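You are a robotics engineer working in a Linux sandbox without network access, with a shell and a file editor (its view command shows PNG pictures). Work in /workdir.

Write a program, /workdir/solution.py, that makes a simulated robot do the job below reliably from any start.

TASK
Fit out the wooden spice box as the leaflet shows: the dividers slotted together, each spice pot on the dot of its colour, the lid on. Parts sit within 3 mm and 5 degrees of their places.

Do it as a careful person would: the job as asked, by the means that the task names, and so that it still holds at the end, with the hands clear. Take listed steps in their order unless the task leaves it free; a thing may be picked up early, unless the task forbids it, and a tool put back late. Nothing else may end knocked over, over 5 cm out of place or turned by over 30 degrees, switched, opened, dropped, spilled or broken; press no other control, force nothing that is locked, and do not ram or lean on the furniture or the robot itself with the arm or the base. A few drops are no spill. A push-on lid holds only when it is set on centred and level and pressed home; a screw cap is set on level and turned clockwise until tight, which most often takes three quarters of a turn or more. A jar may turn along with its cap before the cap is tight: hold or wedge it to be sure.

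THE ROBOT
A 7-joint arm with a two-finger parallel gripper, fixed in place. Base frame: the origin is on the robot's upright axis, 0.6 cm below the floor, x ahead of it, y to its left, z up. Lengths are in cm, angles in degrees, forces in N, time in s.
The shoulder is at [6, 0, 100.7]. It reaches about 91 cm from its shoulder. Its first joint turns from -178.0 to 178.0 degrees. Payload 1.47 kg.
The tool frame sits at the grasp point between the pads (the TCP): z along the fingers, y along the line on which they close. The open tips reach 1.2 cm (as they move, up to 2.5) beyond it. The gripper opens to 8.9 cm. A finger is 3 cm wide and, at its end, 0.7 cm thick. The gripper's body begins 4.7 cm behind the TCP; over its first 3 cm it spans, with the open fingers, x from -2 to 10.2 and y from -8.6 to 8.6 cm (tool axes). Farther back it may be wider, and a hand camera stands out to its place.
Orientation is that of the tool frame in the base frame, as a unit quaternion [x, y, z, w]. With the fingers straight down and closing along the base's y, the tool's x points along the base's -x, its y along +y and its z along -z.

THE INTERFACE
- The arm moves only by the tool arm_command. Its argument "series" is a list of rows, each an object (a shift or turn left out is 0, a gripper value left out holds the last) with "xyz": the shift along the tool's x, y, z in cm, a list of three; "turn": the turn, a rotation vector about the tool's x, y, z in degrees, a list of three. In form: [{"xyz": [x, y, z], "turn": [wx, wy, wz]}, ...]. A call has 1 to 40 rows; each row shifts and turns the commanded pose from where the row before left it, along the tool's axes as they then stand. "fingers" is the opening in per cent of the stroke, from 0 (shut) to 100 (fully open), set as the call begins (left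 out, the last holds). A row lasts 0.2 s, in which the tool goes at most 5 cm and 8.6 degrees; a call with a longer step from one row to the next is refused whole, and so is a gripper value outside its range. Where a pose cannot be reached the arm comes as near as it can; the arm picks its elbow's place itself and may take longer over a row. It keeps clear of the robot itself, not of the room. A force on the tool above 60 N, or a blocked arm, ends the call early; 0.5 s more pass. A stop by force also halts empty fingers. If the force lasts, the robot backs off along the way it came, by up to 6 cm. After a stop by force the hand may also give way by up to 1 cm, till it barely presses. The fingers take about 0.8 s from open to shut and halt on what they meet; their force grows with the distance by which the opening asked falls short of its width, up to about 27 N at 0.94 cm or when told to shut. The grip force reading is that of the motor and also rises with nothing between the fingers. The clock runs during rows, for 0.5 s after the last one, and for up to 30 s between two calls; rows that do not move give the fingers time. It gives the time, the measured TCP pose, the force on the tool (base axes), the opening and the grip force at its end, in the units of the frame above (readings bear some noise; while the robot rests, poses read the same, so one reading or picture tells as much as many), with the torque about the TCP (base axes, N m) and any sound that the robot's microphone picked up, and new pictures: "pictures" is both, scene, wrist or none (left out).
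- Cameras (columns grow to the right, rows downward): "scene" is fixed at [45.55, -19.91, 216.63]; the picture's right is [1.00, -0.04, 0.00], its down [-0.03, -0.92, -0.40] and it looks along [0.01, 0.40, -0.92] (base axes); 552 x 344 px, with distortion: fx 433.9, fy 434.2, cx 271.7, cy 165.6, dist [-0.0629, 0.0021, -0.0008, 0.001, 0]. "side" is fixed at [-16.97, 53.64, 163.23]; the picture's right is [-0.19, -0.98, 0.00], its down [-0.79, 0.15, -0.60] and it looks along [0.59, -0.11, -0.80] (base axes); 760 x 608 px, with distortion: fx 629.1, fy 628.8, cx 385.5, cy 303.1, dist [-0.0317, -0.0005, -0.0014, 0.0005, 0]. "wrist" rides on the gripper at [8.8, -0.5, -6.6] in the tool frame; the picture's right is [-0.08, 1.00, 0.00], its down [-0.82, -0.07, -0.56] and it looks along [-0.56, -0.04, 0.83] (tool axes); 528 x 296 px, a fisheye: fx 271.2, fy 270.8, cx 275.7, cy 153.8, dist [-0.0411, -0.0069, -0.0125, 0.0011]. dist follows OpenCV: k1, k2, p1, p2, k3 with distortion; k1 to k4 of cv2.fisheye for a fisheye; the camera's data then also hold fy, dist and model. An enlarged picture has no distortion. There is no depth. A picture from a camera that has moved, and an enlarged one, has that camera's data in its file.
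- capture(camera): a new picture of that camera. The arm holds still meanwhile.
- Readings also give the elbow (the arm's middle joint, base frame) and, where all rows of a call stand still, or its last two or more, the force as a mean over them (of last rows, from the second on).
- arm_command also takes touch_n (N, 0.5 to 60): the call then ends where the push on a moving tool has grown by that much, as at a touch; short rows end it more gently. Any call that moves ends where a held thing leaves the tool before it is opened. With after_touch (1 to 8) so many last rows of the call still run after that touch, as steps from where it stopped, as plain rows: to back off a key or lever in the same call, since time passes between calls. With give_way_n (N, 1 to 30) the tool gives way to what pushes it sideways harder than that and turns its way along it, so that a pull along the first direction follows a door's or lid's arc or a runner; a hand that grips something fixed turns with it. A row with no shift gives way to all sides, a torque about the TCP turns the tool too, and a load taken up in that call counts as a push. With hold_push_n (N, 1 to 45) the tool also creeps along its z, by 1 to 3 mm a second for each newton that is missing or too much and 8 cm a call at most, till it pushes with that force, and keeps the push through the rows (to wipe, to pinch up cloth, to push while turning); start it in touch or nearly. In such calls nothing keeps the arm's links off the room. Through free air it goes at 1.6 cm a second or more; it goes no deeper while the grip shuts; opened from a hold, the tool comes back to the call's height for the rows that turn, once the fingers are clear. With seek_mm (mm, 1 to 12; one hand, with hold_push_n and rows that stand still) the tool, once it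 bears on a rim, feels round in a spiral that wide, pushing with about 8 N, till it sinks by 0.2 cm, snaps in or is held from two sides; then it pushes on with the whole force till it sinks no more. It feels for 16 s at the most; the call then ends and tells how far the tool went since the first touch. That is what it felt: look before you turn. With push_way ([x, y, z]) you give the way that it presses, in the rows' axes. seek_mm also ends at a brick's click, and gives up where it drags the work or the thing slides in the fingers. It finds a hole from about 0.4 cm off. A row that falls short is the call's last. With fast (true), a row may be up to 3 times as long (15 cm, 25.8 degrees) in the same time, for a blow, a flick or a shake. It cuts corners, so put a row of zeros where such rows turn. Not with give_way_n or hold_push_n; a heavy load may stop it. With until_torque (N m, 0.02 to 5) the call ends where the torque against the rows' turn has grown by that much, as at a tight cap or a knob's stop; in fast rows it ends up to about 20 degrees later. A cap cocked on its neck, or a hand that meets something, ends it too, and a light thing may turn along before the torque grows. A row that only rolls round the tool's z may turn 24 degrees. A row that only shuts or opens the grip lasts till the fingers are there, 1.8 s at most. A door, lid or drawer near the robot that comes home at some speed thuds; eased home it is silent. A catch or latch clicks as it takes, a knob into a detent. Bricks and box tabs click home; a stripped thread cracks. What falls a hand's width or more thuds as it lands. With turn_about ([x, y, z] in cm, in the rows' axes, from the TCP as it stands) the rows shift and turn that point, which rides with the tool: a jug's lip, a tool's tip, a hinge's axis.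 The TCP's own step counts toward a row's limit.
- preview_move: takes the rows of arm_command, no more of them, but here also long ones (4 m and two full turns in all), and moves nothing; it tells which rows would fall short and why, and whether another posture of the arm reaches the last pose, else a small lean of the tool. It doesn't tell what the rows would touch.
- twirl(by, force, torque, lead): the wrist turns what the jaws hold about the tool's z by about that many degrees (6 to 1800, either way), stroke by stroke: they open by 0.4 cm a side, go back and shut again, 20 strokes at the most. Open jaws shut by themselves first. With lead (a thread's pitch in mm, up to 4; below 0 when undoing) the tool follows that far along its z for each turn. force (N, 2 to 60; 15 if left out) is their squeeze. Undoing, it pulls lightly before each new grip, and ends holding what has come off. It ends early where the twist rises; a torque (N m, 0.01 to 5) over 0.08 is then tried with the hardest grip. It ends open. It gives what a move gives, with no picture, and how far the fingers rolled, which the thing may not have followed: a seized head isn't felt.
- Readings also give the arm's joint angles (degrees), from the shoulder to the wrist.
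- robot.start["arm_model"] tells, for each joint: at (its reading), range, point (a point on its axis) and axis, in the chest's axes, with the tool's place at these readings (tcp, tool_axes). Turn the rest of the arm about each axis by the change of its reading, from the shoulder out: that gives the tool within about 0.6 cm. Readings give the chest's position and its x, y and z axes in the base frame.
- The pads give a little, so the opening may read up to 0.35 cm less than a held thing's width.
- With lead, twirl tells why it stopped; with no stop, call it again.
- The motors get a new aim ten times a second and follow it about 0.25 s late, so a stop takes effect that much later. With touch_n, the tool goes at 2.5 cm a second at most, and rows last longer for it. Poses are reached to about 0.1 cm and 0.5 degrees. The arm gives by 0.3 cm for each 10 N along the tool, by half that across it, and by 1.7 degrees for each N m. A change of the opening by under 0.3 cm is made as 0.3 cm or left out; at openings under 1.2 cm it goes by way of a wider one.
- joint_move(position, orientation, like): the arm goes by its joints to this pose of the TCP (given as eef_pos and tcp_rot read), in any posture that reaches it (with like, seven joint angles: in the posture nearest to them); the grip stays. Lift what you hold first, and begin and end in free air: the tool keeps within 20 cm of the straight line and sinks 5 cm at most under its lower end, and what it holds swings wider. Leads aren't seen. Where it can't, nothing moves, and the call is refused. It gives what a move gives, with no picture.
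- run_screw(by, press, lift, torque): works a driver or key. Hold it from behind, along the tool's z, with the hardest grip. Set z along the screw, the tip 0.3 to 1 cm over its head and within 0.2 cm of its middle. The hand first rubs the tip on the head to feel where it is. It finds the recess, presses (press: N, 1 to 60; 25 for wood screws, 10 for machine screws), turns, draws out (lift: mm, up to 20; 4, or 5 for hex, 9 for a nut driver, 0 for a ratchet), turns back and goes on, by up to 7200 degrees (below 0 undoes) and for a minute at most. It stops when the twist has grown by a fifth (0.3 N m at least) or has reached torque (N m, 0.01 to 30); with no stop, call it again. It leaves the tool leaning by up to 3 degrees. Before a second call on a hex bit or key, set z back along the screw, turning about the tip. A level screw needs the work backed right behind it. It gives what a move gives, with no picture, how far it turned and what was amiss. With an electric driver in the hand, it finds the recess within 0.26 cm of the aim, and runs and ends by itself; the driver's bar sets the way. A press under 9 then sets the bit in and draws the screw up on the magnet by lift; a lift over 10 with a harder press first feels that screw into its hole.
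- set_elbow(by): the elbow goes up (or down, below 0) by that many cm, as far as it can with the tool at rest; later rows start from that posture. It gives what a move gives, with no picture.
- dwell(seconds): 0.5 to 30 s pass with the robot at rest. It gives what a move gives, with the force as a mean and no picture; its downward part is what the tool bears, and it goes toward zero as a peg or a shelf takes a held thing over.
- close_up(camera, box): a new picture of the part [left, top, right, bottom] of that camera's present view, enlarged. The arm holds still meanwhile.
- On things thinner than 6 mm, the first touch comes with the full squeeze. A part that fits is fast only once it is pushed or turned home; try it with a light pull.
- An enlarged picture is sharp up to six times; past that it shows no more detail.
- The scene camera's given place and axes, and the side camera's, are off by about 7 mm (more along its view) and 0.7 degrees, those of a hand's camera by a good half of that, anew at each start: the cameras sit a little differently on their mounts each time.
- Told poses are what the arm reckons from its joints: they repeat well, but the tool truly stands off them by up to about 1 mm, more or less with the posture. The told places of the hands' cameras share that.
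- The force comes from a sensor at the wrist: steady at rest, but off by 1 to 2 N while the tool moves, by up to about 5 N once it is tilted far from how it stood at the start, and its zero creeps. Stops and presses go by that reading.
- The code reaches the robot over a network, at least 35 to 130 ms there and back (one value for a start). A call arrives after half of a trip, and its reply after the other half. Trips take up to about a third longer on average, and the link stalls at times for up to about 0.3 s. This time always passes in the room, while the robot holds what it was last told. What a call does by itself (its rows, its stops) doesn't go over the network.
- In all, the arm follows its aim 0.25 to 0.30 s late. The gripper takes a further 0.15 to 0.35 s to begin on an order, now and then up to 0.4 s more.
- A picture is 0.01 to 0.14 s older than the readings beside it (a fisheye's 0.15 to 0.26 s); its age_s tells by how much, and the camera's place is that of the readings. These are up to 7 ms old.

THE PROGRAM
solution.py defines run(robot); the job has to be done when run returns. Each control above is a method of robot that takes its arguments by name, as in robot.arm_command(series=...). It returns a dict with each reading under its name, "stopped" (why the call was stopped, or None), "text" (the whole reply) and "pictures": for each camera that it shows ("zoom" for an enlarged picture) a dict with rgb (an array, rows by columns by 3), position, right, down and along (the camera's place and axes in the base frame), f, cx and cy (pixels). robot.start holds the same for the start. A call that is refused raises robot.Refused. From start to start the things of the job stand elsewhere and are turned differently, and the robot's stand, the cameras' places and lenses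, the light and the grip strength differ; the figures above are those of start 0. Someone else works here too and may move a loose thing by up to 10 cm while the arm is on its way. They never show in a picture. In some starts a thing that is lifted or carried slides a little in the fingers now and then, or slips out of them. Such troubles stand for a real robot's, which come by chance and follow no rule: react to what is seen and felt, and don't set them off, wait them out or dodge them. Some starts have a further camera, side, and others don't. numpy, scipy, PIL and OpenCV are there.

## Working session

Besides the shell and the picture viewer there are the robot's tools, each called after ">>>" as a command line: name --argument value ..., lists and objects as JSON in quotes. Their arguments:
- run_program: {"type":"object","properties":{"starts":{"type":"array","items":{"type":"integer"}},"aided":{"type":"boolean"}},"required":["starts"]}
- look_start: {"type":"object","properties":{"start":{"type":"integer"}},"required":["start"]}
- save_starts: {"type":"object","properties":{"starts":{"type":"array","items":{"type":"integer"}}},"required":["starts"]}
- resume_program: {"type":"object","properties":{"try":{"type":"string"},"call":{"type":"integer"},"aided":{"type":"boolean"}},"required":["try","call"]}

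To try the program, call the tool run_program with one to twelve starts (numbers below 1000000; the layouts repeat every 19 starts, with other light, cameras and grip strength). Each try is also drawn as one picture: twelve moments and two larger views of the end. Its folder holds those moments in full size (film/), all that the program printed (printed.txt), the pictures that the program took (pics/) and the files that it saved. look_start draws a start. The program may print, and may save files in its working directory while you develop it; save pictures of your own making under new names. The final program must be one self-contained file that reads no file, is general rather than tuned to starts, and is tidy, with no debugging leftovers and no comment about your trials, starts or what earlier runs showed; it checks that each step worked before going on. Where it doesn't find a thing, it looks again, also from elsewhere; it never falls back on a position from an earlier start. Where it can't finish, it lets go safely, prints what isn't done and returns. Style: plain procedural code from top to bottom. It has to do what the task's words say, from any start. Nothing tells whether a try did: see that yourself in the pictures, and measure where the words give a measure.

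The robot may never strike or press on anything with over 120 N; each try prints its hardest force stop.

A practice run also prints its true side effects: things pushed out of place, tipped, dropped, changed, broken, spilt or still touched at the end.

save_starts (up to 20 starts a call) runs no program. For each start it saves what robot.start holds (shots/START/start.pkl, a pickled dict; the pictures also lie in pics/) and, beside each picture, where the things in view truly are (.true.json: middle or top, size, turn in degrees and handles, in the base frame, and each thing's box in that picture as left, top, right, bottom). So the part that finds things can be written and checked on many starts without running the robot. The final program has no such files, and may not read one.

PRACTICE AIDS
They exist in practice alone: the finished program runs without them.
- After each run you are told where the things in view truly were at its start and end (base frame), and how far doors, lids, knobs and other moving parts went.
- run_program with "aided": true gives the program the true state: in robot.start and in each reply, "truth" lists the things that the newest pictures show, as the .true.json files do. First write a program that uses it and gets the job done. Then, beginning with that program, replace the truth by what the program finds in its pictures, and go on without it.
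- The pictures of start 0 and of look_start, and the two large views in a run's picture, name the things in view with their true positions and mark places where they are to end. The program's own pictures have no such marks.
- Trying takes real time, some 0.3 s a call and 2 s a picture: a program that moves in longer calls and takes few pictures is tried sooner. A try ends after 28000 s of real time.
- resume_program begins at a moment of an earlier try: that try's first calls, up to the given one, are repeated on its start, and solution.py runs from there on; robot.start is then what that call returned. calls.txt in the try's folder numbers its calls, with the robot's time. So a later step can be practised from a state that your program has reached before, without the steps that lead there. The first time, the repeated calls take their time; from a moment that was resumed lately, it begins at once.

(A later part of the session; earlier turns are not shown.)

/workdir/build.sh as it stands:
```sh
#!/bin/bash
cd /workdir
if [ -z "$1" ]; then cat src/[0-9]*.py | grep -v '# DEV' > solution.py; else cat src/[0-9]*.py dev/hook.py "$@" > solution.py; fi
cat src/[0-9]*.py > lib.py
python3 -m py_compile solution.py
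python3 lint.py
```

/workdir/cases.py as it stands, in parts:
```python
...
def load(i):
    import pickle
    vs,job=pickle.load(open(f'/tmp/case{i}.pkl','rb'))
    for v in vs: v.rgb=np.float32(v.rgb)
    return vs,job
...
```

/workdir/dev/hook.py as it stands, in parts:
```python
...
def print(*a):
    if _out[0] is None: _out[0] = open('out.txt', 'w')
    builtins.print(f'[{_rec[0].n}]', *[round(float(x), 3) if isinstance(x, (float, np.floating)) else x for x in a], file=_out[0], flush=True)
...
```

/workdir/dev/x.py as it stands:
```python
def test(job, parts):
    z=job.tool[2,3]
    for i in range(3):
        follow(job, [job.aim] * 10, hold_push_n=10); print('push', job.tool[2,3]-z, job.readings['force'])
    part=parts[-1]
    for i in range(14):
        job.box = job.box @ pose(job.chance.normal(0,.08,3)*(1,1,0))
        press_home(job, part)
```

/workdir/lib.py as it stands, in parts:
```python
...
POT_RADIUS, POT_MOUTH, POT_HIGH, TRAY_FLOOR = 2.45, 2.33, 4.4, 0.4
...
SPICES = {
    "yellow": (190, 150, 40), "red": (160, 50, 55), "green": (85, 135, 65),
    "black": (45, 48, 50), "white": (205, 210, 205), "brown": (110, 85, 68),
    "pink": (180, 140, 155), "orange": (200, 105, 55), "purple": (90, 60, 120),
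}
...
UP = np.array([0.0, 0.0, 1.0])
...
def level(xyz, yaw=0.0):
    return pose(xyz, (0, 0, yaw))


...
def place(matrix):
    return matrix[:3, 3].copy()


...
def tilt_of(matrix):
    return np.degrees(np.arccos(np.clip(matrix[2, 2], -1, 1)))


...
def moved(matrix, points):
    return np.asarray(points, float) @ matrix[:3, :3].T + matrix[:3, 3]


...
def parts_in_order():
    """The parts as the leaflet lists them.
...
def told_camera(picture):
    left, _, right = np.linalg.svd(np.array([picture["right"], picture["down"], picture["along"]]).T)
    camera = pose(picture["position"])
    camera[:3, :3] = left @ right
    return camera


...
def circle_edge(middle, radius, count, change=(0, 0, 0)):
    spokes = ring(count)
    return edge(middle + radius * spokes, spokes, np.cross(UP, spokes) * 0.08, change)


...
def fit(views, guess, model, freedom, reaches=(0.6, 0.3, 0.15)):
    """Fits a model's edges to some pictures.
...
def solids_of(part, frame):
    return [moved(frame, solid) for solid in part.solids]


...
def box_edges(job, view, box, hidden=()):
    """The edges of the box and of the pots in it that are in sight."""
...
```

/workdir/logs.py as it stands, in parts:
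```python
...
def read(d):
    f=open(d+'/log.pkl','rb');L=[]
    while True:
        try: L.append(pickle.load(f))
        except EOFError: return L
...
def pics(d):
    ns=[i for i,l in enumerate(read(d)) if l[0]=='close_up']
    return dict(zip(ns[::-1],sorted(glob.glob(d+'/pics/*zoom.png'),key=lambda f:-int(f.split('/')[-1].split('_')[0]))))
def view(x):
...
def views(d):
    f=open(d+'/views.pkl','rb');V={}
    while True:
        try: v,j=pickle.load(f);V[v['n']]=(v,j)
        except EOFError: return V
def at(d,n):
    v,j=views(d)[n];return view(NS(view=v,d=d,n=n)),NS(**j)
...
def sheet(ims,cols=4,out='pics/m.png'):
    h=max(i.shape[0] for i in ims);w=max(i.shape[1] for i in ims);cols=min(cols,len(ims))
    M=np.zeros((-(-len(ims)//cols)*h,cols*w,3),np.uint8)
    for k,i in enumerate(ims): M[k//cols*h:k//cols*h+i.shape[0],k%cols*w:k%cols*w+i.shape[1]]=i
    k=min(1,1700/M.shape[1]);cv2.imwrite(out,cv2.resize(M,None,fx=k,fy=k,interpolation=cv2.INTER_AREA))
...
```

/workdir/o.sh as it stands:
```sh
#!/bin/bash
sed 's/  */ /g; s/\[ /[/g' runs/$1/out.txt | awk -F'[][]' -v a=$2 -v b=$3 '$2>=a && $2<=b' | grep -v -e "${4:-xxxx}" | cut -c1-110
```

>>> run_program --starts '[1006,1008,1013]'

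```text
start 1006: the program ran to its end; ended at 677 s after 380 calls; force stops 0; side effects: none; picture: runs/020_start1006/film.png
truly, at the start (base frame, cm): wooden spice box middle [55.2, 31.2, 76.1], turned -45.0 degrees; pale divider middle [65.4, 1.7, 76.2], turned -46.0 degrees; dark divider middle [70.3, 6.5, 76.2], turned -46.0 degrees; pale divider middle [67.9, 4.1, 76.2], turned 134.0 degrees; dark divider middle [63.0, -0.6, 76.2], turned 134.0 degrees; yellow spice pot middle [26.0, 44.2, 76.7], turned 139.0 degrees; red spice pot middle [31.5, 49.9, 76.7], turned 160.0 degrees; green spice pot middle [29.3, 56.5, 76.7], turned -122.0 degrees; black spice pot middle [36.3, 55.9, 76.7], turned 92.0 degrees; white spice pot middle [43.2, 50.6, 76.7], turned 8.0 degrees; brown spice pot middle [36.5, 44.9, 76.7], turned 11.0 degrees; pink spice pot middle [34.4, 63.3, 76.7], turned -97.0 degrees; orange spice pot middle [31.9, 40.8, 76.7], turned -171.0 degrees; purple spice pot middle [20.3, 49.7, 76.7], turned 46.0 degrees; spice box lid middle [83.9, 17.0, 77.4], turned -46.0 degrees; divider rest middle [66.7, 2.9, 74.9], turned -46.0 degrees
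truly, at the end (base frame, cm): wooden spice box middle [55.2, 31.2, 76.1], turned -45.0 degrees; pale divider middle [52.8, 28.7, 76.4], turned -45.0 degrees; dark divider middle [57.6, 28.8, 76.4], turned 45.0 degrees; pale divider middle [57.5, 33.6, 76.4], turned 135.0 degrees; dark divider middle [52.8, 33.5, 76.4], turned -135.0 degrees; yellow spice pot middle [55.2, 40.7, 77.1], turned 163.0 degrees; red spice pot middle [59.9, 36.0, 77.1], turned -163.0 degrees; green spice pot middle [64.6, 31.2, 77.1], turned -79.0 degrees; black spice pot middle [50.4, 36.0, 77.1], turned 140.0 degrees; white spice pot middle [55.2, 31.3, 77.1], turned 64.0 degrees; brown spice pot middle [60.0, 26.5, 77.1], turned 6.0 degrees; pink spice pot middle [45.7, 31.1, 77.1], turned -42.0 degrees; orange spice pot middle [50.5, 26.5, 77.1], turned -148.0 degrees; purple spice pot middle [55.2, 21.8, 77.1], turned 72.0 degrees; spice box lid middle [55.3, 31.2, 79.6], turned -45.0 degrees; white parts tray middle [32.8, 50.5, 74.8], turned -49.0 degrees
The spice box is fitted out.

start 1008: the program ran to its end; ended at 3550 s after 1814 calls; force stops 0; side effects: masala tray was pushed out of place; picture: runs/020_start1008/film.png
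truly, at the start (base frame, cm): wooden spice box middle [62.0, 21.6, 76.5], turned -37.0 degrees; pale divider middle [71.2, -7.3, 76.6], turned 127.0 degrees; dark divider middle [68.5, -9.3, 76.6], turned 127.0 degrees; pale divider middle [74.0, -5.3, 76.6], turned 127.0 degrees; dark divider middle [76.7, -3.2, 76.6], turned 127.0 degrees; yellow spice pot middle [39.4, 38.9, 77.2], turned -175.0 degrees; red spice pot middle [45.1, 33.5, 77.2], turned 61.0 degrees; green spice pot middle [46.8, 45.2, 77.2], turned 26.0 degrees; black spice pot middle [32.4, 37.4, 77.2], turned -8.0 degrees; white spice pot middle [39.8, 55.0, 77.2], turned -96.0 degrees; brown spice pot middle [33.4, 44.6, 77.2], turned 98.0 degrees; pink spice pot middle [37.2, 30.2, 77.2], turned 136.0 degrees; orange spice pot middle [50.7, 38.3, 77.2], turned -29.0 degrees; purple spice pot middle [26.1, 42.1, 77.2], turned -151.0 degrees; spice box lid middle [88.9, 9.3, 77.8], turned -40.0 degrees; white parts tray middle [39.6, 41.3, 75.2], turned -46.0 degrees
truly, at the end (base frame, cm): wooden spice box middle [62.1, 21.6, 76.5], turned -37.0 degrees; pale divider middle [60.1, 19.0, 76.8], turned 143.0 degrees; dark divider middle [64.8, 19.7, 76.8], turned -127.0 degrees; pale divider middle [64.2, 24.3, 76.8], turned 143.0 degrees; dark divider middle [59.5, 23.7, 76.8], turned -127.0 degrees; yellow spice pot middle [60.7, 31.0, 77.5], turned -135.0 degrees; red spice pot middle [66.1, 26.9, 77.5], turned 78.0 degrees; green spice pot middle [71.5, 22.9, 77.5], turned 86.0 degrees; black spice pot middle [56.8, 25.7, 77.5], turned 7.0 degrees; white spice pot middle [72.8, -6.2, 77.3], turned -126.0 degrees; brown spice pot middle [67.5, 17.6, 77.5], turned 137.0 degrees;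 pink spice pot middle [52.8, 20.4, 77.5], turned 36.0 degrees; orange spice pot middle [58.1, 16.3, 77.5], turned 28.0 degrees; purple spice pot middle [63.4, 12.3, 77.5], turned -118.0 degrees; spice box lid middle [88.9, 9.3, 77.8], turned -40.0 degrees; divider rest middle [72.7, -6.2, 75.3], turned -53.0 degrees
Not in place: white pot, pink pot, lid

start 1013: the program ran to its end; ended at 720 s after 420 calls; force stops 0; side effects: none; picture: runs/020_start1013/film.png
truly, at the start (base frame, cm): wooden spice box middle [55.3, 21.9, 76.9], turned -49.0 degrees; pale divider middle [60.5, -12.4, 77.0], turned 129.0 degrees; dark divider middle [65.8, -8.1, 77.0], turned 129.0 degrees; pale divider middle [68.4, -6.0, 77.0], turned 129.0 degrees; dark divider middle [63.1, -10.2, 77.0], turned 129.0 degrees; yellow spice pot middle [37.5, 45.3, 77.5], turned 153.0 degrees; red spice pot middle [20.5, 43.2, 77.5], turned -12.0 degrees; green spice pot middle [38.1, 36.1, 77.5], turned -108.0 degrees; black spice pot middle [29.4, 29.5, 77.5], turned 130.0 degrees; white spice pot middle [44.4, 40.4, 77.5], turned -63.0 degrees; brown spice pot middle [25.7, 36.1, 77.5], turned -42.0 degrees; pink spice pot middle [34.7, 52.0, 77.5], turned 39.0 degrees; orange spice pot middle [31.9, 40.3, 77.5], turned 26.0 degrees; purple spice pot middle [27.3, 48.1, 77.5], turned 130.0 degrees; spice box lid middle [83.5, 4.6, 78.1], turned -37.0 degrees; white parts tray middle [32.9, 40.5, 75.5], turned -51.0 degrees
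truly, at the end (base frame, cm): wooden spice box middle [55.5, 22.0, 76.9], turned -49.0 degrees; pale divider middle [53.0, 19.8, 77.2], turned 131.0 degrees; dark divider middle [57.7, 19.4, 77.2], turned -139.0 degrees; pale divider middle [58.0, 24.2, 77.2], turned 131.0 degrees; dark divider middle [53.3, 24.5, 77.2], turned -139.0 degrees; yellow spice pot middle [56.1, 31.5, 77.9], turned -163.0 degrees; red spice pot middle [60.4, 26.3, 77.9], turned 12.0 degrees; green spice pot middle [65.0, 21.3, 77.9], turned -90.0 degrees; black spice pot middle [51.1, 27.1, 77.9], turned 135.0 degrees; white spice pot middle [55.5, 22.0, 77.9], turned -14.0 degrees; brown spice pot middle [59.8, 16.9, 77.9], turned -27.0 degrees; pink spice pot middle [46.0, 22.7, 77.9], turned 85.0 degrees; orange spice pot middle [50.3, 17.6, 77.9], turned 54.0 degrees; purple spice pot middle [54.7, 12.5, 77.9], turned 167.0 degrees; spice box lid middle [55.5, 22.1, 80.3], turned -49.0 degrees; leaflet middle [76.6, 49.1, 88.1], turned -50.0 degrees
The spice box is fitted out.
```

View /workdir/runs/020_start1008/film.png

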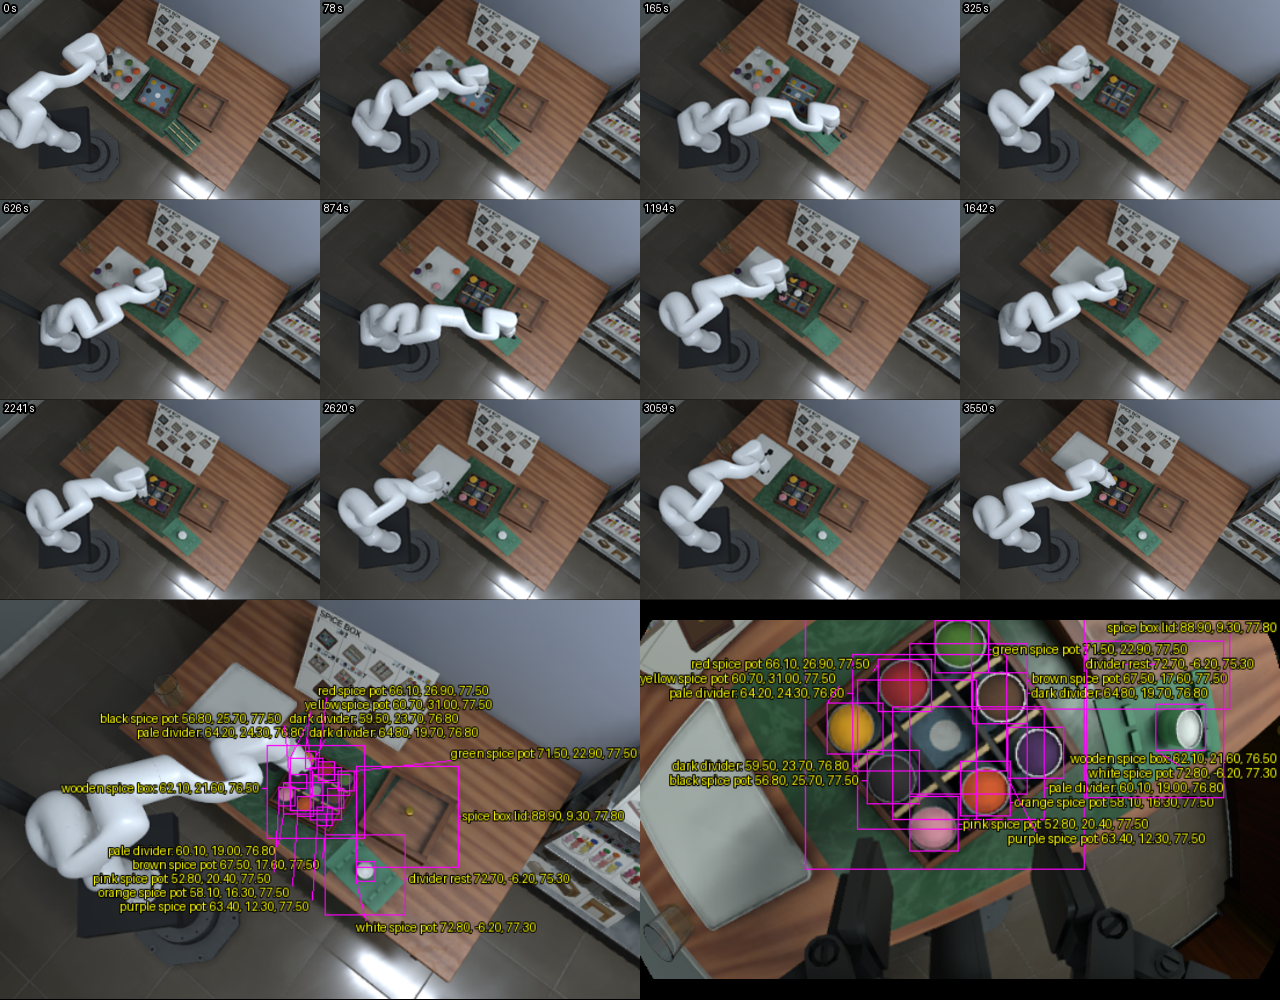

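```bash
cd /workdir; ls runs/020_start1008; ls runs/020_start1008/pics | wc -l; sed -n 200,215p runs/020_start1008/calls.txt; cat calls.py res.py
```

```text
calls.txt
film
film.png
pics
printed.txt
solution.py
1002
200 349.0 s close_up
201 350.9 s arm_command
202 352.7 s arm_command
203 352.7 s close_up
204 354.5 s arm_command
205 358.1 s arm_command
206 360.1 s arm_command
207 361.5 s arm_command
208 362.5 s arm_command
209 366.7 s arm_command
210 366.7 s close_up
211 368.4 s arm_command
212 368.5 s close_up
213 373.4 s arm_command
214 375.0 s arm_command
215 376.6 s arm_command
import logs,sys,numpy as np
from lib import *
d='runs/'+sys.argv[1];L=logs.read(d);V=logs.views(d);a,b=int(sys.argv[2]),int(sys.argv[3]);B=inv(V[max(n for n in V if n<=b)][1]['box'])
R=lambda x:str(np.round(x,1).tolist()).replace(' ','')
for i in range(a,b+1):
    n,k,r=L[i]
    if 'eef_pos' not in r: continue
    T=[t for t in r.get('truth',[]) if sys.argv[4] in t['name']]
    t=min(T,key=lambda t:norm(np.subtract(t['centre'],r['eef_pos']))) if T else None
    print(i,len(k.get('series',[])),*[f'{x[:5]}{np.round(y,1)}' for x,y in k.items() if x in('fingers','touch_n','hold_push_n')],R(moved(B,r['eef_pos'])),'F',R(r['force']),r['width'],(r['stopped'] or '')[8:20],t and (R(moved(B,t['centre'])),t['tilt'],t['yaw']))
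"""python3 res.py RUN VIEW_N dev/x.py : dev build that restores the job from that view and calls test(job, parts)"""
import sys,pickle,base64,logs,os
V=logs.views('runs/'+sys.argv[1]);j=V[max(n for n in V if n<=int(sys.argv[2]))][1]
open('dev/_state.py','w').write(f'''
import base64
def run(robot):
    job = SimpleNamespace(holding=None,left_at=None,sources={{'divider':[],'pot':[],'lid':[]}},chance=np.random.default_rng(0))
    vars(job).update(pickle.loads(base64.b64decode({base64.b64encode(pickle.dumps(j))!r})))
    job.robot = robot
    if 'wrist' not in robot.start.get('pictures', {{}}): robot.start['pictures'] = robot.capture(camera='wrist')['pictures']
    note(job, robot.dwell(seconds=0.5))
    parts = parts_in_order(); names = [p.name for p in job.fitted]
    test(job, [p for p in parts if p.name not in names])
run = _wrap(run)
''')
os.system(f'./build.sh {sys.argv[3]} dev/_state.py')
```

```bash
cd /workdir; cat > raw.py <<'EOF'
import sys,glob,cv2,numpy as np,logs
d='runs/'+sys.argv[1];a,b,st=int(sys.argv[2]),int(sys.argv[3]),int(sys.argv[4]) if len(sys.argv)>4 else 1
ns=[int(l.split()[0]) for l in open(d+'/calls.txt') if 'close_up' in l]
fs=sorted(glob.glob(d+'/pics/*zoom.png'),key=lambda f:int(f.split('/')[-1].split('_')[0]))
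print(len(ns),len(fs))
ims=[]
for n,f in [(n,f) for n,f in zip(ns[::-1],fs[::-1]) if a<=n<=b][::-1][::st]:
    im=np.uint8(255*(cv2.imread(f)/255)**.7);im=cv2.resize(im,(256,int(256*im.shape[0]/im.shape[1])),interpolation=cv2.INTER_AREA);cv2.putText(im,str(n),(3,14),0,.55,(0,255,255),2);ims.append(im)
logs.sheet(ims,7)
EOF
python3 raw.py 020_start1008 225 330; ls runs/020_start1008/pics | head -5
```

```text
498 498
000_scene.json
000_scene.png
000_side.json
000_side.png
000_wrist.json
```

View /workdir/pics/m.png

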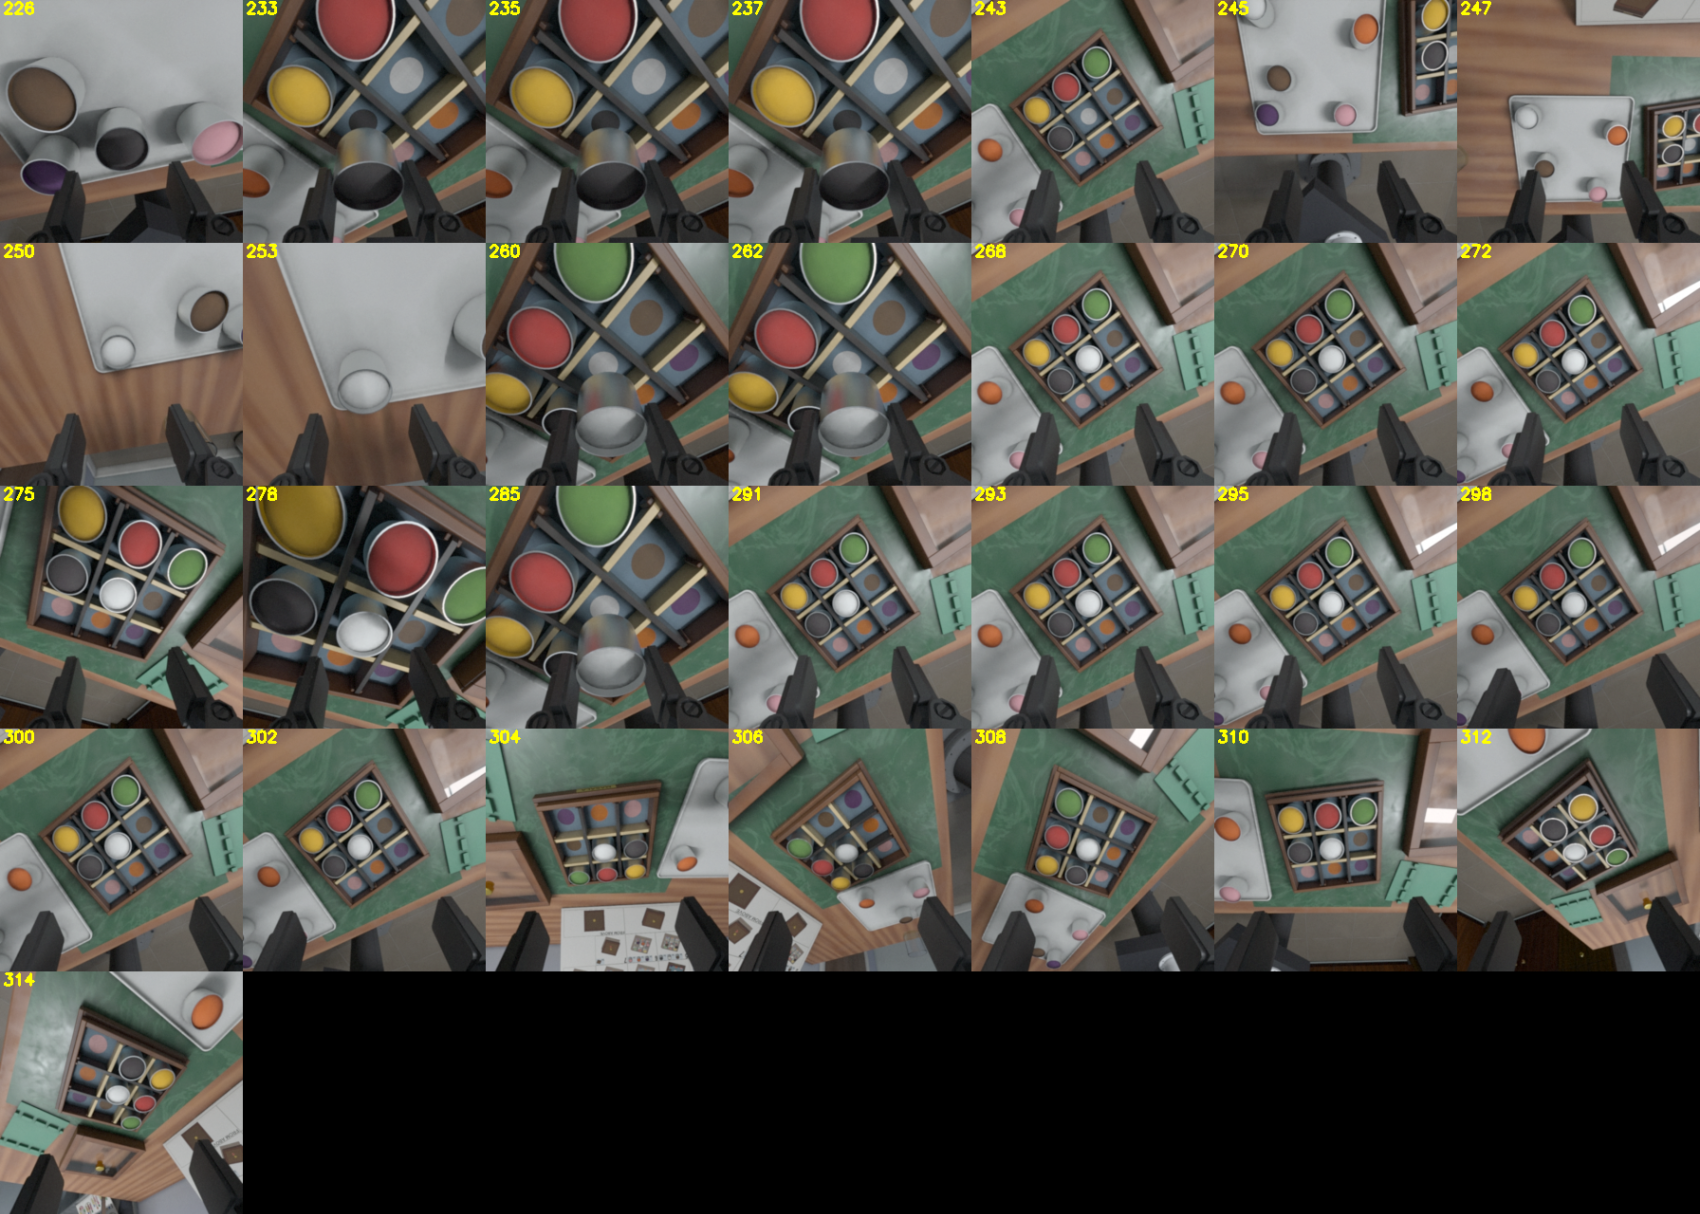

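```bash
cd /workdir; cat runs/020_start1008/pics/$(ls runs/020_start1008/pics | grep zoom.json | head -1); cat > t11.py <<'EOF'
import logs,glob,json,cv2,numpy as np,pickle
from lib import *
from types import SimpleNamespace as NS
np.set_printoptions(precision=2,suppress=True,linewidth=200)
P=parts_in_order()
def raw(d,n):
    ns=[int(l.split()[0]) for l in open(d+'/calls.txt') if 'close_up' in l]
    fs=sorted(glob.glob(d+'/pics/*zoom.png'),key=lambda f:int(f.split('/')[-1].split('_')[0]))
    f=dict(zip(ns,fs))[n];j=json.load(open(f[:-3]+'json'))
    return NS(rgb=np.float32(cv2.imread(f)[...,::-1]),camera=told_camera(j),f=j['f'],middle=np.array([j['cx'],j['cy']]),fingers=[])
def data():
    for d in sorted(glob.glob('runs/01[689]_*')+glob.glob('runs/02[1-9]_*')):
        try: V=logs.views(d);L=logs.read(d)
        except Exception as e: continue
        out=[]
        for n,(v,j) in V.items():
            if j['box'] is None or j['colours'] is None: continue
            loc=moved(inv(v['camera']),place(j['box']))
            if not(34<loc[2]<39 and norm(loc[:2])<6 and 12<180-tilt_of(v['tool'])<40): continue
            ok=[]
            for p in P[4:13]:
                for t in L[n][2].get('truth',[]):
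                    if t['name'].startswith(p.colour+' spice') and t['tilt']<3 and norm(moved(j['box']@p.seat,-UP*2.2)-t['centre'])<.25: ok.append(p)
            if len(ok)>4 and not any(f.kind=='lid' for f in j['fitted']): out.append((n,ok))
        for n,ok in out[::max(1,len(out)//2)][:2]+out[-1:]:
            v,job=logs.at(d,n);yield d[5:],n,v,job,ok
    d='runs/020_start1008'
    for n,k in ((268,5),(291,5),(1814,9)):
        ns=[int(l.split()[0]) for l in open(d+'/calls.txt') if 'close_up' in l]
        B=level((62.1,21.6,75.3),-37)
        if n==1814:
            for n in ns[::-1]:
                v=raw(d,n)
                if norm(place(v.camera)-place(raw(d,268).camera))<.5: break
        v=raw(d,n);job=NS(fitted=P[:4],box=B,colours=SPICES)
        hid=[s for p in P[4:4+k] for s in solids_of(p,B@p.seat)]
        job.box,s=fit([v],B,lambda v,b:box_edges(job,v,b,hid),(1,1,1,0,0,2))
        yield d[5:],n,v,job,[p for p in P[4:4+k] if k<9 or p.colour!='white']
if __name__=='__main__':
  for d,n,v,job,ok in data():
    row=[]
    for p in ok:
        r=[]
        for rad,ch in ((POT_MOUTH,1),(POT_RADIUS+.03,-1)):
            F,s=fit([v],job.box@p.seat,lambda v,f:circle_edge((0,0,0),rad,72,(ch,)*3),(.3,.3,0,0,0,0),(.35,.2,.12))
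            r.append(f'{s[0]*100:2.0f}/{norm(place(inv(job.box@p.seat)@F))*100:02.0f}')
        row.append(p.colour[:3]+' '+' '.join(r))
    print(d[:3]+d[9:],n,'|'.join(row))
EOF
python3 t11.py
```

```text
{"position": [58.04, -28.7, 214.91], "right": [0.9888, -0.1494, 0.0], "down": [-0.141, -0.933, -0.3311], "along": [0.0495, 0.3273, -0.9436], "f": 397.0, "cx": 281.5, "cy": 173.0, "age_s": 0.06}01611 385 yel 100/03 100/03|red 100/08 100/08|gre 100/04 100/04|bla 100/09 100/09|whi 100/08 100/08|bro 100/04 100/04|pin 82/04 100/03|ora 96/14 96/14|pur 100/09 100/09
01611 385 yel 100/03 100/03|red 100/08 100/08|gre 100/04 100/04|bla 100/09 100/09|whi 100/08 100/08|bro 100/04 100/04|pin 82/04 100/03|ora 96/14 96/14|pur 100/09 100/09
01612 416 yel 99/12 100/13|red 100/09 100/09|gre 100/04 100/04|bla 100/04 100/04|whi 100/06 100/06|bro 99/03 100/03|pin 74/09 88/11|ora 100/03 100/03|pur 100/01 100/01
01612 416 yel 99/12 100/13|red 100/09 100/09|gre 100/04 100/04|bla 100/04 100/04|whi 100/06 100/06|bro 99/03 100/03|pin 74/09 88/11|ora 100/03 100/03|pur 100/01 100/01
0162 434 yel 89/11 100/11|red 100/08 100/08|gre 100/12 100/11|bla 100/12 100/11|whi 100/12 100/12|bro 100/06 99/04|pin 46/16 88/10|ora 100/14 100/14|pur 100/10 99/08
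0162 434 yel 89/11 100/11|red 100/08 100/08|gre 100/12 100/11|bla 100/12 100/11|whi 100/12 100/12|bro 100/06 99/04|pin 46/16 88/10|ora 100/14 100/14|pur 100/10 99/08
0163 390 yel 100/04 100/04|red 100/07 100/07|gre 99/05 100/05|bla 100/03 100/02|whi 100/10 100/09|bro 97/05 90/04|pin 89/07 100/05|ora 92/06 93/07|pur 100/04 100/04
0163 390 yel 100/04 100/04|red 100/07 100/07|gre 99/05 100/05|bla 100/03 100/02|whi 100/10 100/09|bro 97/05 90/04|pin 89/07 100/05|ora 92/06 93/07|pur 100/04 100/04
0165 439 yel 100/04 100/04|red 100/08 100/08|gre 100/10 100/10|bla 100/07 100/07|whi 100/07 100/07|bro 100/07 100/07|pin 79/07 100/05|ora 100/05 100/04|pur 100/06 100/06
0165 439 yel 100/04 100/04|red 100/08 100/08|gre 100/10 100/10|bla 100/07 100/07|whi 100/07 100/07|bro 100/07 100/07|pin 79/07 100/05|ora 100/05 100/04|pur 100/06 100/06
0167 391 yel 100/18 100/18|red 100/06 100/06|gre 100/03 100/03|bla 100/11 100/11|whi 100/14 100/13|bro 100/14 100/14|pin 86/14 97/14|ora 100/16 100/16|pur 100/15 100/15
0167 391 yel 100/18 100/18|red 100/06 100/06|gre 100/03 100/03|bla 100/11 100/11|whi 100/14 100/13|bro 100/14 100/14|pin 86/14 97/14|ora 100/16 100/16|pur 100/15 100/15
01918 284 yel 100/13 100/13|red 100/06 100/06|gre 100/13 100/14|bla 100/13 100/14|whi 100/11 100/11
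01918 1174 yel 100/11 100/11|red 100/02 100/02|gre 100/08 100/08|bla 100/12 100/12|pin 100/07 100/08
01918 2308 yel 100/19 100/20|red 100/07 100/07|gre 100/10 100/10|bla 100/20 100/21|whi 100/19 100/19|pin 100/17 100/17|pur 100/06 100/05
01919 548 yel 100/12 100/12|red 100/13 100/13|gre 100/04 100/04|bla 100/03 100/03|whi 100/08 100/09
01919 678 yel 100/09 100/09|red 100/10 100/10|gre 100/06 100/06|bla 100/03 100/04|bro 100/08 100/08|pin 88/08 92/09
01919 788 yel 100/09 100/09|red 100/10 100/10|gre 100/07 100/07|bla 100/03 100/03|bro 100/08 100/08|ora 94/03 92/03|pur 100/09 100/09
0201008 268 yel 92/02 100/02|red 97/09 100/09|gre 86/07 100/08|bla 100/10 100/12|whi 58/16 100/20
0201008 291 yel 96/02 100/01|red 100/09 100/09|gre 81/07 100/07|bla 100/10 100/12|whi 60/08 100/09
0201008 1814 yel 96/04 100/02|red 96/08 100/08|gre 74/06 100/06|bla 100/11 100/14|bro 68/05 100/09|pin 61/23 100/14|ora 100/06 100/10|pur 85/05 100/03
```

```bash
cd /workdir; for s in 18 27; do grep -E "EVENT|PART" runs/019_start$s/out.txt | sed 's/EVENT //; s/PART /*/; s/ [0-9]*\.[0-9]*$//; s/divider/div/' | tr '\n' ' ' | cut -c1-3500; echo; echo; done
```

```text
[20] *back pale div 0 [50] *front pale div 0 [85] *left dark div 0 [115] *right dark div 0 [141] rubbed right dark div [151] *yellow pot 0 [177] *red pot 0 [198] *green pot 0 [220] *black pot 0 [237] INJ black [-26.9,2.6,1.8]t0 [240] *black pot 1 [263] *white pot 0 [284] *brown pot 0 [302] INJ brown [0.7,-6.5,2.2]t180 [305] *brown pot 1 [327] fallen brown pot 179 [327] drag [-0.   1.5  0. ] [336] *brown pot 2 [359] fallen brown pot 180 [359] drag [4.5 0.  0. ] [368] *brown pot 3 [390] fallen brown pot 179 [390] drag [ 4.5 -0.   0. ] [399] *brown pot 4 [421] fallen brown pot 179 [421] drag [ 0.  -1.5  0. ] [430] *brown pot 5 [452] fallen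 brown pot 179 [452] drag [-4.5 -0.   0. ] [461] *brown pot 6 [484] fallen brown pot 179 [484] drag [-0.  -1.5  0. ] [493] *brown pot 7 [515] fallen brown pot 179 [515] drag [-4.5  0.   0. ] [524] *pink pot 0 [547] *orange pot 0 [570] rubbed orange pot [578] rubbed orange pot [586] rubbed orange pot [587] put back orange pot [596] *orange pot 1 [616] rubbed orange pot [624] rubbed orange pot [632] rubbed orange pot [633] put back orange pot [642] *orange pot 2 [660] rubbed orange pot [666] rubbed orange pot [676] rubbed orange pot [677] put back orange pot [686] *orange pot 3 [709] rubbed orange pot [715] rubbed orange pot [721] rubbed orange pot [722] put back orange pot [731] *orange pot 4 [751] rubbed orange pot [757] rubbed orange pot [765] rubbed orange pot [766] put back orange pot [775] *orange pot 5 [795] rubbed orange pot [801] rubbed orange pot [807] rubbed orange pot [808] put back orange pot [817] *orange pot 6 [837] rubbed orange pot [847] rubbed orange pot [855] rubbed orange pot [856] put back orange pot [865] *orange pot 7 [885] rubbed orange pot [895] rubbed orange pot [901] rubbed orange pot [902] put back orange pot [911] *purple pot 0 [929] INJ purple [-14.1,-7.6,2.2]t64 [932] *purple pot 1 [954] fallen purple pot 63 [962] stand 56 7 [971] *purple pot 2 [996] *brown pot 0 [1039] fallen brown pot 68 [1039] drag [4.5 0.  0. ] [1048] *brown pot 1 [1071] fallen brown pot 179 [1071] drag [0.  1.5 0. ] [1080] *brown pot 2 [1102] fallen brown pot 180 [1102] drag [4.5 0.  0. ] [1111] *brown pot 3 [1134] fallen brown pot 180 [1134] drag [-0.   1.5  0. ] [1143] *brown pot 4 [1165] fallen brown pot 180 [1165] drag [ 0.  -1.5  0. ] [1174] *brown pot 5 [1197] fallen brown pot 179 [1197] drag [-0.  -1.5  0. ] [1206] *brown pot 6 [1228] fallen brown pot 179 [1228] drag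 [ 0.  -1.5  0. ] [1237] *brown pot 7 [1260] fallen brown pot 180 [1260] drag [ 4.5 -0.   0. ] [1269] *orange pot 0 [1289] rubbed orange pot [1295] rubbed orange pot [1301] rubbed orange pot [1302] put back orange pot [1311] *orange pot 1 [1331] rubbed orange pot [1339] rubbed orange pot [1349] rubbed orange pot [1350] put back orange pot [1359] *orange pot 2 [1379] rubbed orange pot [1389] rubbed orange pot [1395] rubbed orange pot [1396] put back orange pot [1405] *orange pot 3 [1427] rubbed orange pot [1433] rubbed orange pot [1441] rubbed orange pot [1442] put back orange pot [1451] *orange pot 4 [1472] rubbed orange pot [1478] rubbed orange pot [1486] rubbed orange pot [1487] put back orange pot [1496] *orange pot 5 [1516] rubbed orange pot [1522] rubbed orange pot [1530] rubbed orange pot [1531] put back orange pot [1540] *orange pot 6 [1560] rubbed orange pot [1568] rubbed orange pot [1576] rubbed orange pot [1577] put back orange pot [1586] *orange pot 7 [1608] rubbed orange pot [1614] rubbed orange pot [1622] rubbed orange pot 


[20] *back pale div 0 [37] INJ pale [19.2,-4.8,2.8]t13 [40] *back pale div 1 [58] fallen back pale div 13 [85] *front pale div 0 [115] *left dark div 0 [132] *left dark div 1 [147] fallen left dark div 93 [147] drag [4.5 0.  0. ] [156] *left dark div 2 [172] fallen left dark div 84 [193] scoop [198] *left dark div 3 [213] fallen left dark div 91 [233] scoop [238] *left dark div 4 [257] fallen left dark div 94 [277] scoop [282] *left dark div 5 [297] fallen left dark div 102 [318] scoop [323] *left dark div 6 [342] fallen left dark div 92 [362] scoop [367] *left dark div 7 [386] fallen left dark div 95 [406] scoop [412] *left dark div 8 [431] fallen left dark div 95 [451] scoop [456] *left dark div 9 [471] fallen left dark div 100 [491]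 scoop [496] *left dark div 10 [515] fallen left dark div 94 [535] scoop [540] *left dark div 11 [555] fallen left dark div 85 [575] scoop 
```

```bash
cd /workdir; python3 calls.py 019_start27 115 131 'dark d'; python3 calls.py 019_start27 213 237 'dark d'; ./o.sh 019_start27 213 237; python3 logs.py 019_start27 197 237 281 322
```

```text
116 11 [27.3,-7.8,31.2] F [0.1,-0.4,0.1] 0.0  ('[33.0,-7.4,1.3]', 0, 128.0)
118 3 finge24.7 [27.3,-7.8,31.2] F [0.1,-0.3,0.2] 2.2  ('[33.0,-7.4,1.3]', 0, 128.0)
119 12 [33.6,-7.4,17.3] F [0.2,-0.4,0.0] 2.2  ('[33.0,-7.4,1.3]', 0, 128.0)
121 5 [33.6,-7.4,14.1] F [0.2,-0.3,0.0] 2.2  ('[33.0,-7.4,1.3]', 0, 128.0)
122 6 [33.6,-7.4,8.0] F [0.0,-0.4,-0.2] 2.2  ('[33.0,-7.4,1.3]', 0, 128.0)
124 5 [33.6,-7.4,7.9] F [0.0,-0.3,0.0] 2.2  ('[33.0,-7.4,1.3]', 0, 128.0)
125 15 touch3.5 [33.5,-7.5,3.4] F [0.0,-0.1,-0.2] 2.2  ('[33.0,-7.4,1.3]', 0, 128.0)
126 3 finge0.0 [33.5,-7.5,3.4] F [0.0,-0.1,-0.1] 0.59  ('[33.0,-7.4,1.3]', 0, 128.0)
127 4 [33.5,-7.4,5.4] F [0.1,-0.2,-0.4] 0.59  ('[33.0,-7.4,3.3]', 0, 128.0)
128 1 [33.5,-7.5,8.2] F [0.1,-0.2,-0.3] 0.59  ('[33.0,-7.4,6.0]', 0, 128.0)
129 19 [19.6,-5.8,8.0] F [0.2,0.0,-0.3] 0.0 in row 6: th ('[26.1,-9.2,1.1]', 90, 143.0)
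130 4 [19.6,-5.8,14.2] F [0.0,0.0,0.0] 0.0  ('[26.0,-9.2,1.1]', 89, 143.0)
131 11 [-1.5,-2.5,27.2] F [0.0,0.1,0.1] 0.0  ('[26.1,-9.2,1.1]', 90, 143.0)
214 3 finge43.8 [-14.8,-3.1,27.7] F [0.2,0.1,0.3] 3.89  ('[-8.5,8.4,3.5]', 90, 176.0)
215 0 [-14.4,2.4,22.1] F [0.3,0.1,-0.1] 3.89  ('[-8.5,8.4,3.5]', 90, 176.0)
216 8 [-14.3,2.4,9.9] F [0.3,0.0,0.1] 3.89  ('[-8.5,8.4,3.5]', 90, 176.0)
217 5 [-14.3,2.4,10.0] F [0.2,-0.2,-0.1] 3.89  ('[-8.5,8.4,3.5]', 90, 176.0)
218 15 touch3.5 [-14.4,2.4,5.4] F [0.4,-0.1,0.3] 3.89  ('[-8.5,8.4,3.5]', 90, 176.0)
219 3 finge0.0 [-14.4,2.4,5.4] F [0.4,-0.2,0.4] 3.01  ('[-8.5,8.3,3.5]', 90, 176.0)
220 4 [-14.4,2.4,7.4] F [0.2,-0.1,-0.3] 3.01  ('[-8.5,8.3,5.5]', 90, 176.0)
221 4 [-14.4,2.4,14.1] F [-0.1,-0.3,-0.4] 3.01  ('[-8.5,8.3,12.2]', 90, 176.0)
222 5 [-13.2,1.3,14.2] F [0.2,-0.1,-0.2] 3.01  ('[-7.3,7.3,12.4]', 89, 176.0)
223 6 [-13.1,1.3,8.5] F [0.2,-0.1,-0.4] 3.01  ('[-7.2,7.2,6.5]', 89, 176.0)
224 13 touch3 [-13.1,1.3,5.4] F [0.3,0.1,0.0] 3.01 in row 12: t ('[-7.3,7.3,3.5]', 89, 176.0)
225 3 finge41.6 [-13.2,1.3,5.4] F [-0.1,0.4,0.2] 3.67  ('[-7.0,7.2,3.5]', 90, 176.0)
226 5 [-13.2,1.3,9.9] F [0.1,-0.1,-0.1] 3.67  ('[-7.0,7.2,3.5]', 90, 176.0)
227 3 finge41.6 [-13.1,1.3,9.9] F [0.3,0.0,-0.2] 3.67  ('[-7.0,7.2,3.5]', 90, 176.0)
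228 2 [-13.1,1.2,14.2] F [0.5,0.1,-0.2] 3.67  ('[-7.0,7.2,3.5]', 90, 176.0)
229 11 [-4.3,4.3,14.2] F [0.2,0.2,0.1] 3.67  ('[-7.0,7.2,3.5]', 90, 176.0)
230 6 [-4.2,4.3,8.0] F [0.1,0.0,0.2] 3.67  ('[-7.0,7.2,3.5]', 90, 176.0)
231 15 touch4 [-6.5,6.5,4.8] F [0.1,-0.1,0.0] 3.67  ('[-7.0,7.2,3.5]', 90, 176.0)
232 3 [-6.5,6.5,5.9] F [-0.1,0.0,0.2] 3.67  ('[-7.5,7.7,3.5]', 90, 176.0)
233 3 finge0.0 [-6.5,6.5,5.9] F [-0.3,-0.1,0.1] 0.0  ('[-8.8,8.9,3.5]', 90, 176.0)
234 3 finge41.6 [-6.5,6.5,5.9] F [-0.2,0.0,0.2] 3.67  ('[-8.8,8.9,3.5]', 90, 176.0)
235 5 [-4.2,4.2,9.0] F [0.3,-0.1,0.0] 3.67  ('[-8.8,8.9,3.5]', 90, 176.0)
236 3 [-4.3,4.2,14.2] F [0.1,0.1,-0.1] 3.67  ('[-8.8,8.9,3.5]', 90, 176.0)
237 15 [-1.6,-2.6,27.2] F [0.2,0.0,0.2] 3.67  ('[-8.8,8.9,3.5]', 90, 176.0)
[213] dividers [0.78, 0.78, 0.42]
[213] dividers [0.75, 0.73, 0.65]
[213] pots 3 [0.06, 0.07, 0.01]
[213] fallen 28.8/5.5/1.0t91 21.9/3.5/1.0t178 19.2/5.0/1.0t16 17.2/4.4/0.8t168
[213] EVENT fallen left dark divider 91
[218] reach 0.069
[219] grip 3.01 [8.42 1.5 1.95] 1.082 [0.4, -0.2, 0.4]
[224] set down True -0.06 [34.1, 38.5, 1.7, 91.1, -1.5, 50.2, 40.4]
[233] EVENT scoop 0.0
```

View /workdir/pics/m.png

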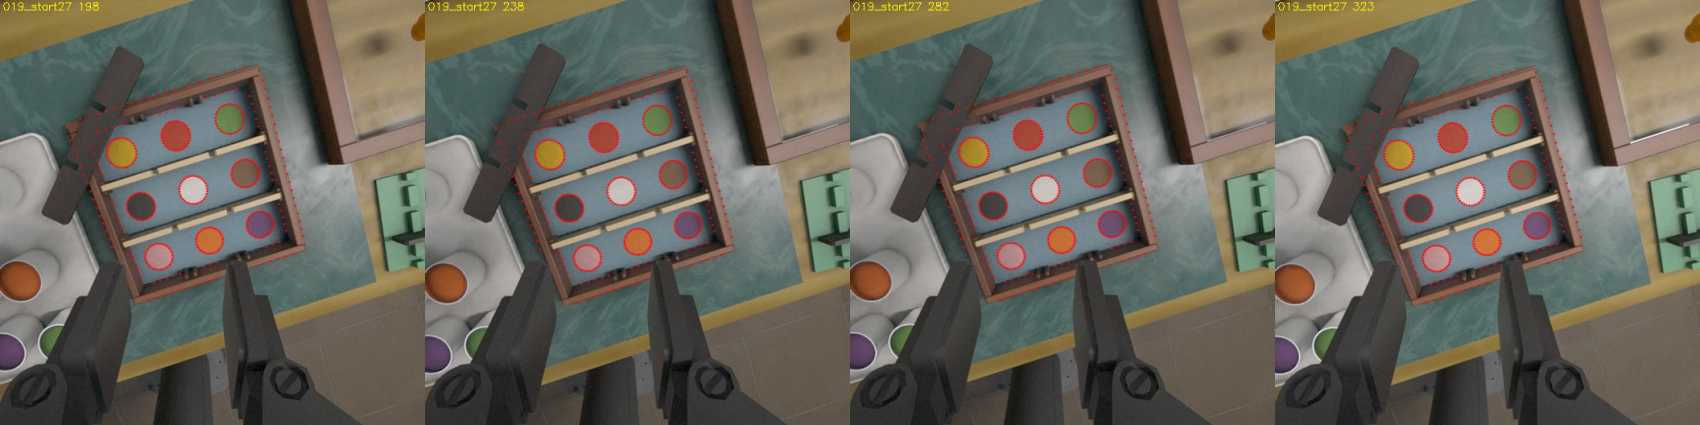

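```bash
cd /workdir; grep -h "EVENT scoop" runs/*/out.txt | wc -l; grep "EVENT scoop" runs/*/out.txt | grep -v start27 | sed 's#runs/##; s#/out.txt##' | tr '\n' ' '; for r in $(grep -l "EVENT scoop" runs/*/out.txt | xargs -n1 dirname); do echo $r $(grep -A14 "^def scoop" $r/solution.py | grep -E "opening =|opening / 2"); done | cut -c1-260; ls dev
```

```text
21
015_start1:[40] EVENT scoop 0.65 [-12.8, 47.0, 37.9, 95.5, 27.2, 42.2, -13.9] 018_start13:[133] EVENT scoop 0.0 [19.2, 37.4, 15.3, 100.2, 57.6, 37.1, -21.1] 018_start13:[287] EVENT scoop 0.0 [16.1, 37.9, 18.9, 100.4, 55.3, 35.8, -20.0] 018_start13:[324] EVENT scoop 0.0 [10.7, 39.1, 25.7, 101.2, 50.5, 32.8, -17.4] 018_start13:[359] EVENT scoop 0.0 [8.9, 39.7, 27.8, 101.3, 48.4, 32.1, -16.2] 018_start15:[72] EVENT scoop 0.72 [10.7, 25.8, 11.9, 117.1, 63.8, 43.0, -34.4] 018_start15:[285] EVENT scoop 3.69 [4.7, 26.2, 17.5, 117.4, 61.8, 40.9, -33.3] 018_start15:[322] EVENT scoop 3.69 [23.3, 26.4, -2.3, 116.3, 70.3, 46.7, -36.8] 018_start15:[360] EVENT scoop 0.6 [9.0, 26.2, 14.8, 116.8, 64.0, 40.4, -32.9] 018_start17:[195] EVENT scoop 0.63 [36.8, 26.8, 5.8, 115.8, 78.5, 33.4, -31.7] 019_start19:[136] EVENT scoop 0.59 runs/015_start1 opening = 3.7 grip = min((corner @ pose(turn=(0, -45, 0)) @ hand((opening / 2 - 0.35, 0, tip_reach(opening) - 1.6), turn)
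runs/018_start13 opening = 3.7 grip = min((corner @ pose(turn=(0, -45, 0)) @ hand((opening / 2 - 0.35, 0, tip_reach(opening) - 1.6), turn)
runs/018_start15 opening = 3.7 grip = min((corner @ pose(turn=(0, -45, 0)) @ hand((opening / 2 - 0.35, 0, tip_reach(opening) - 1.6), turn)
runs/018_start17 opening = 3.7 grip = min((corner @ pose(turn=(0, -45, 0)) @ hand((opening / 2 - 0.35, 0, tip_reach(opening) - 1.6), turn)
runs/019_start19 heading, opening = outward(job, place(job.box)), 3.7 grip = min((corner @ pose(turn=(0, -45, 0)) @ hand((opening / 2 - 0.35, 0, tip_reach(opening) - 1.6), turn)
runs/019_start27 heading, opening = outward(job, place(job.box)), 3.7 grip = min((corner @ pose(turn=(0, -45, 0)) @ hand((opening / 2 - 0.35, 0, tip_reach(opening) - 1.6), turn)
_state.py
drop.py
full.py
hook.py
survey.py
x.py
```

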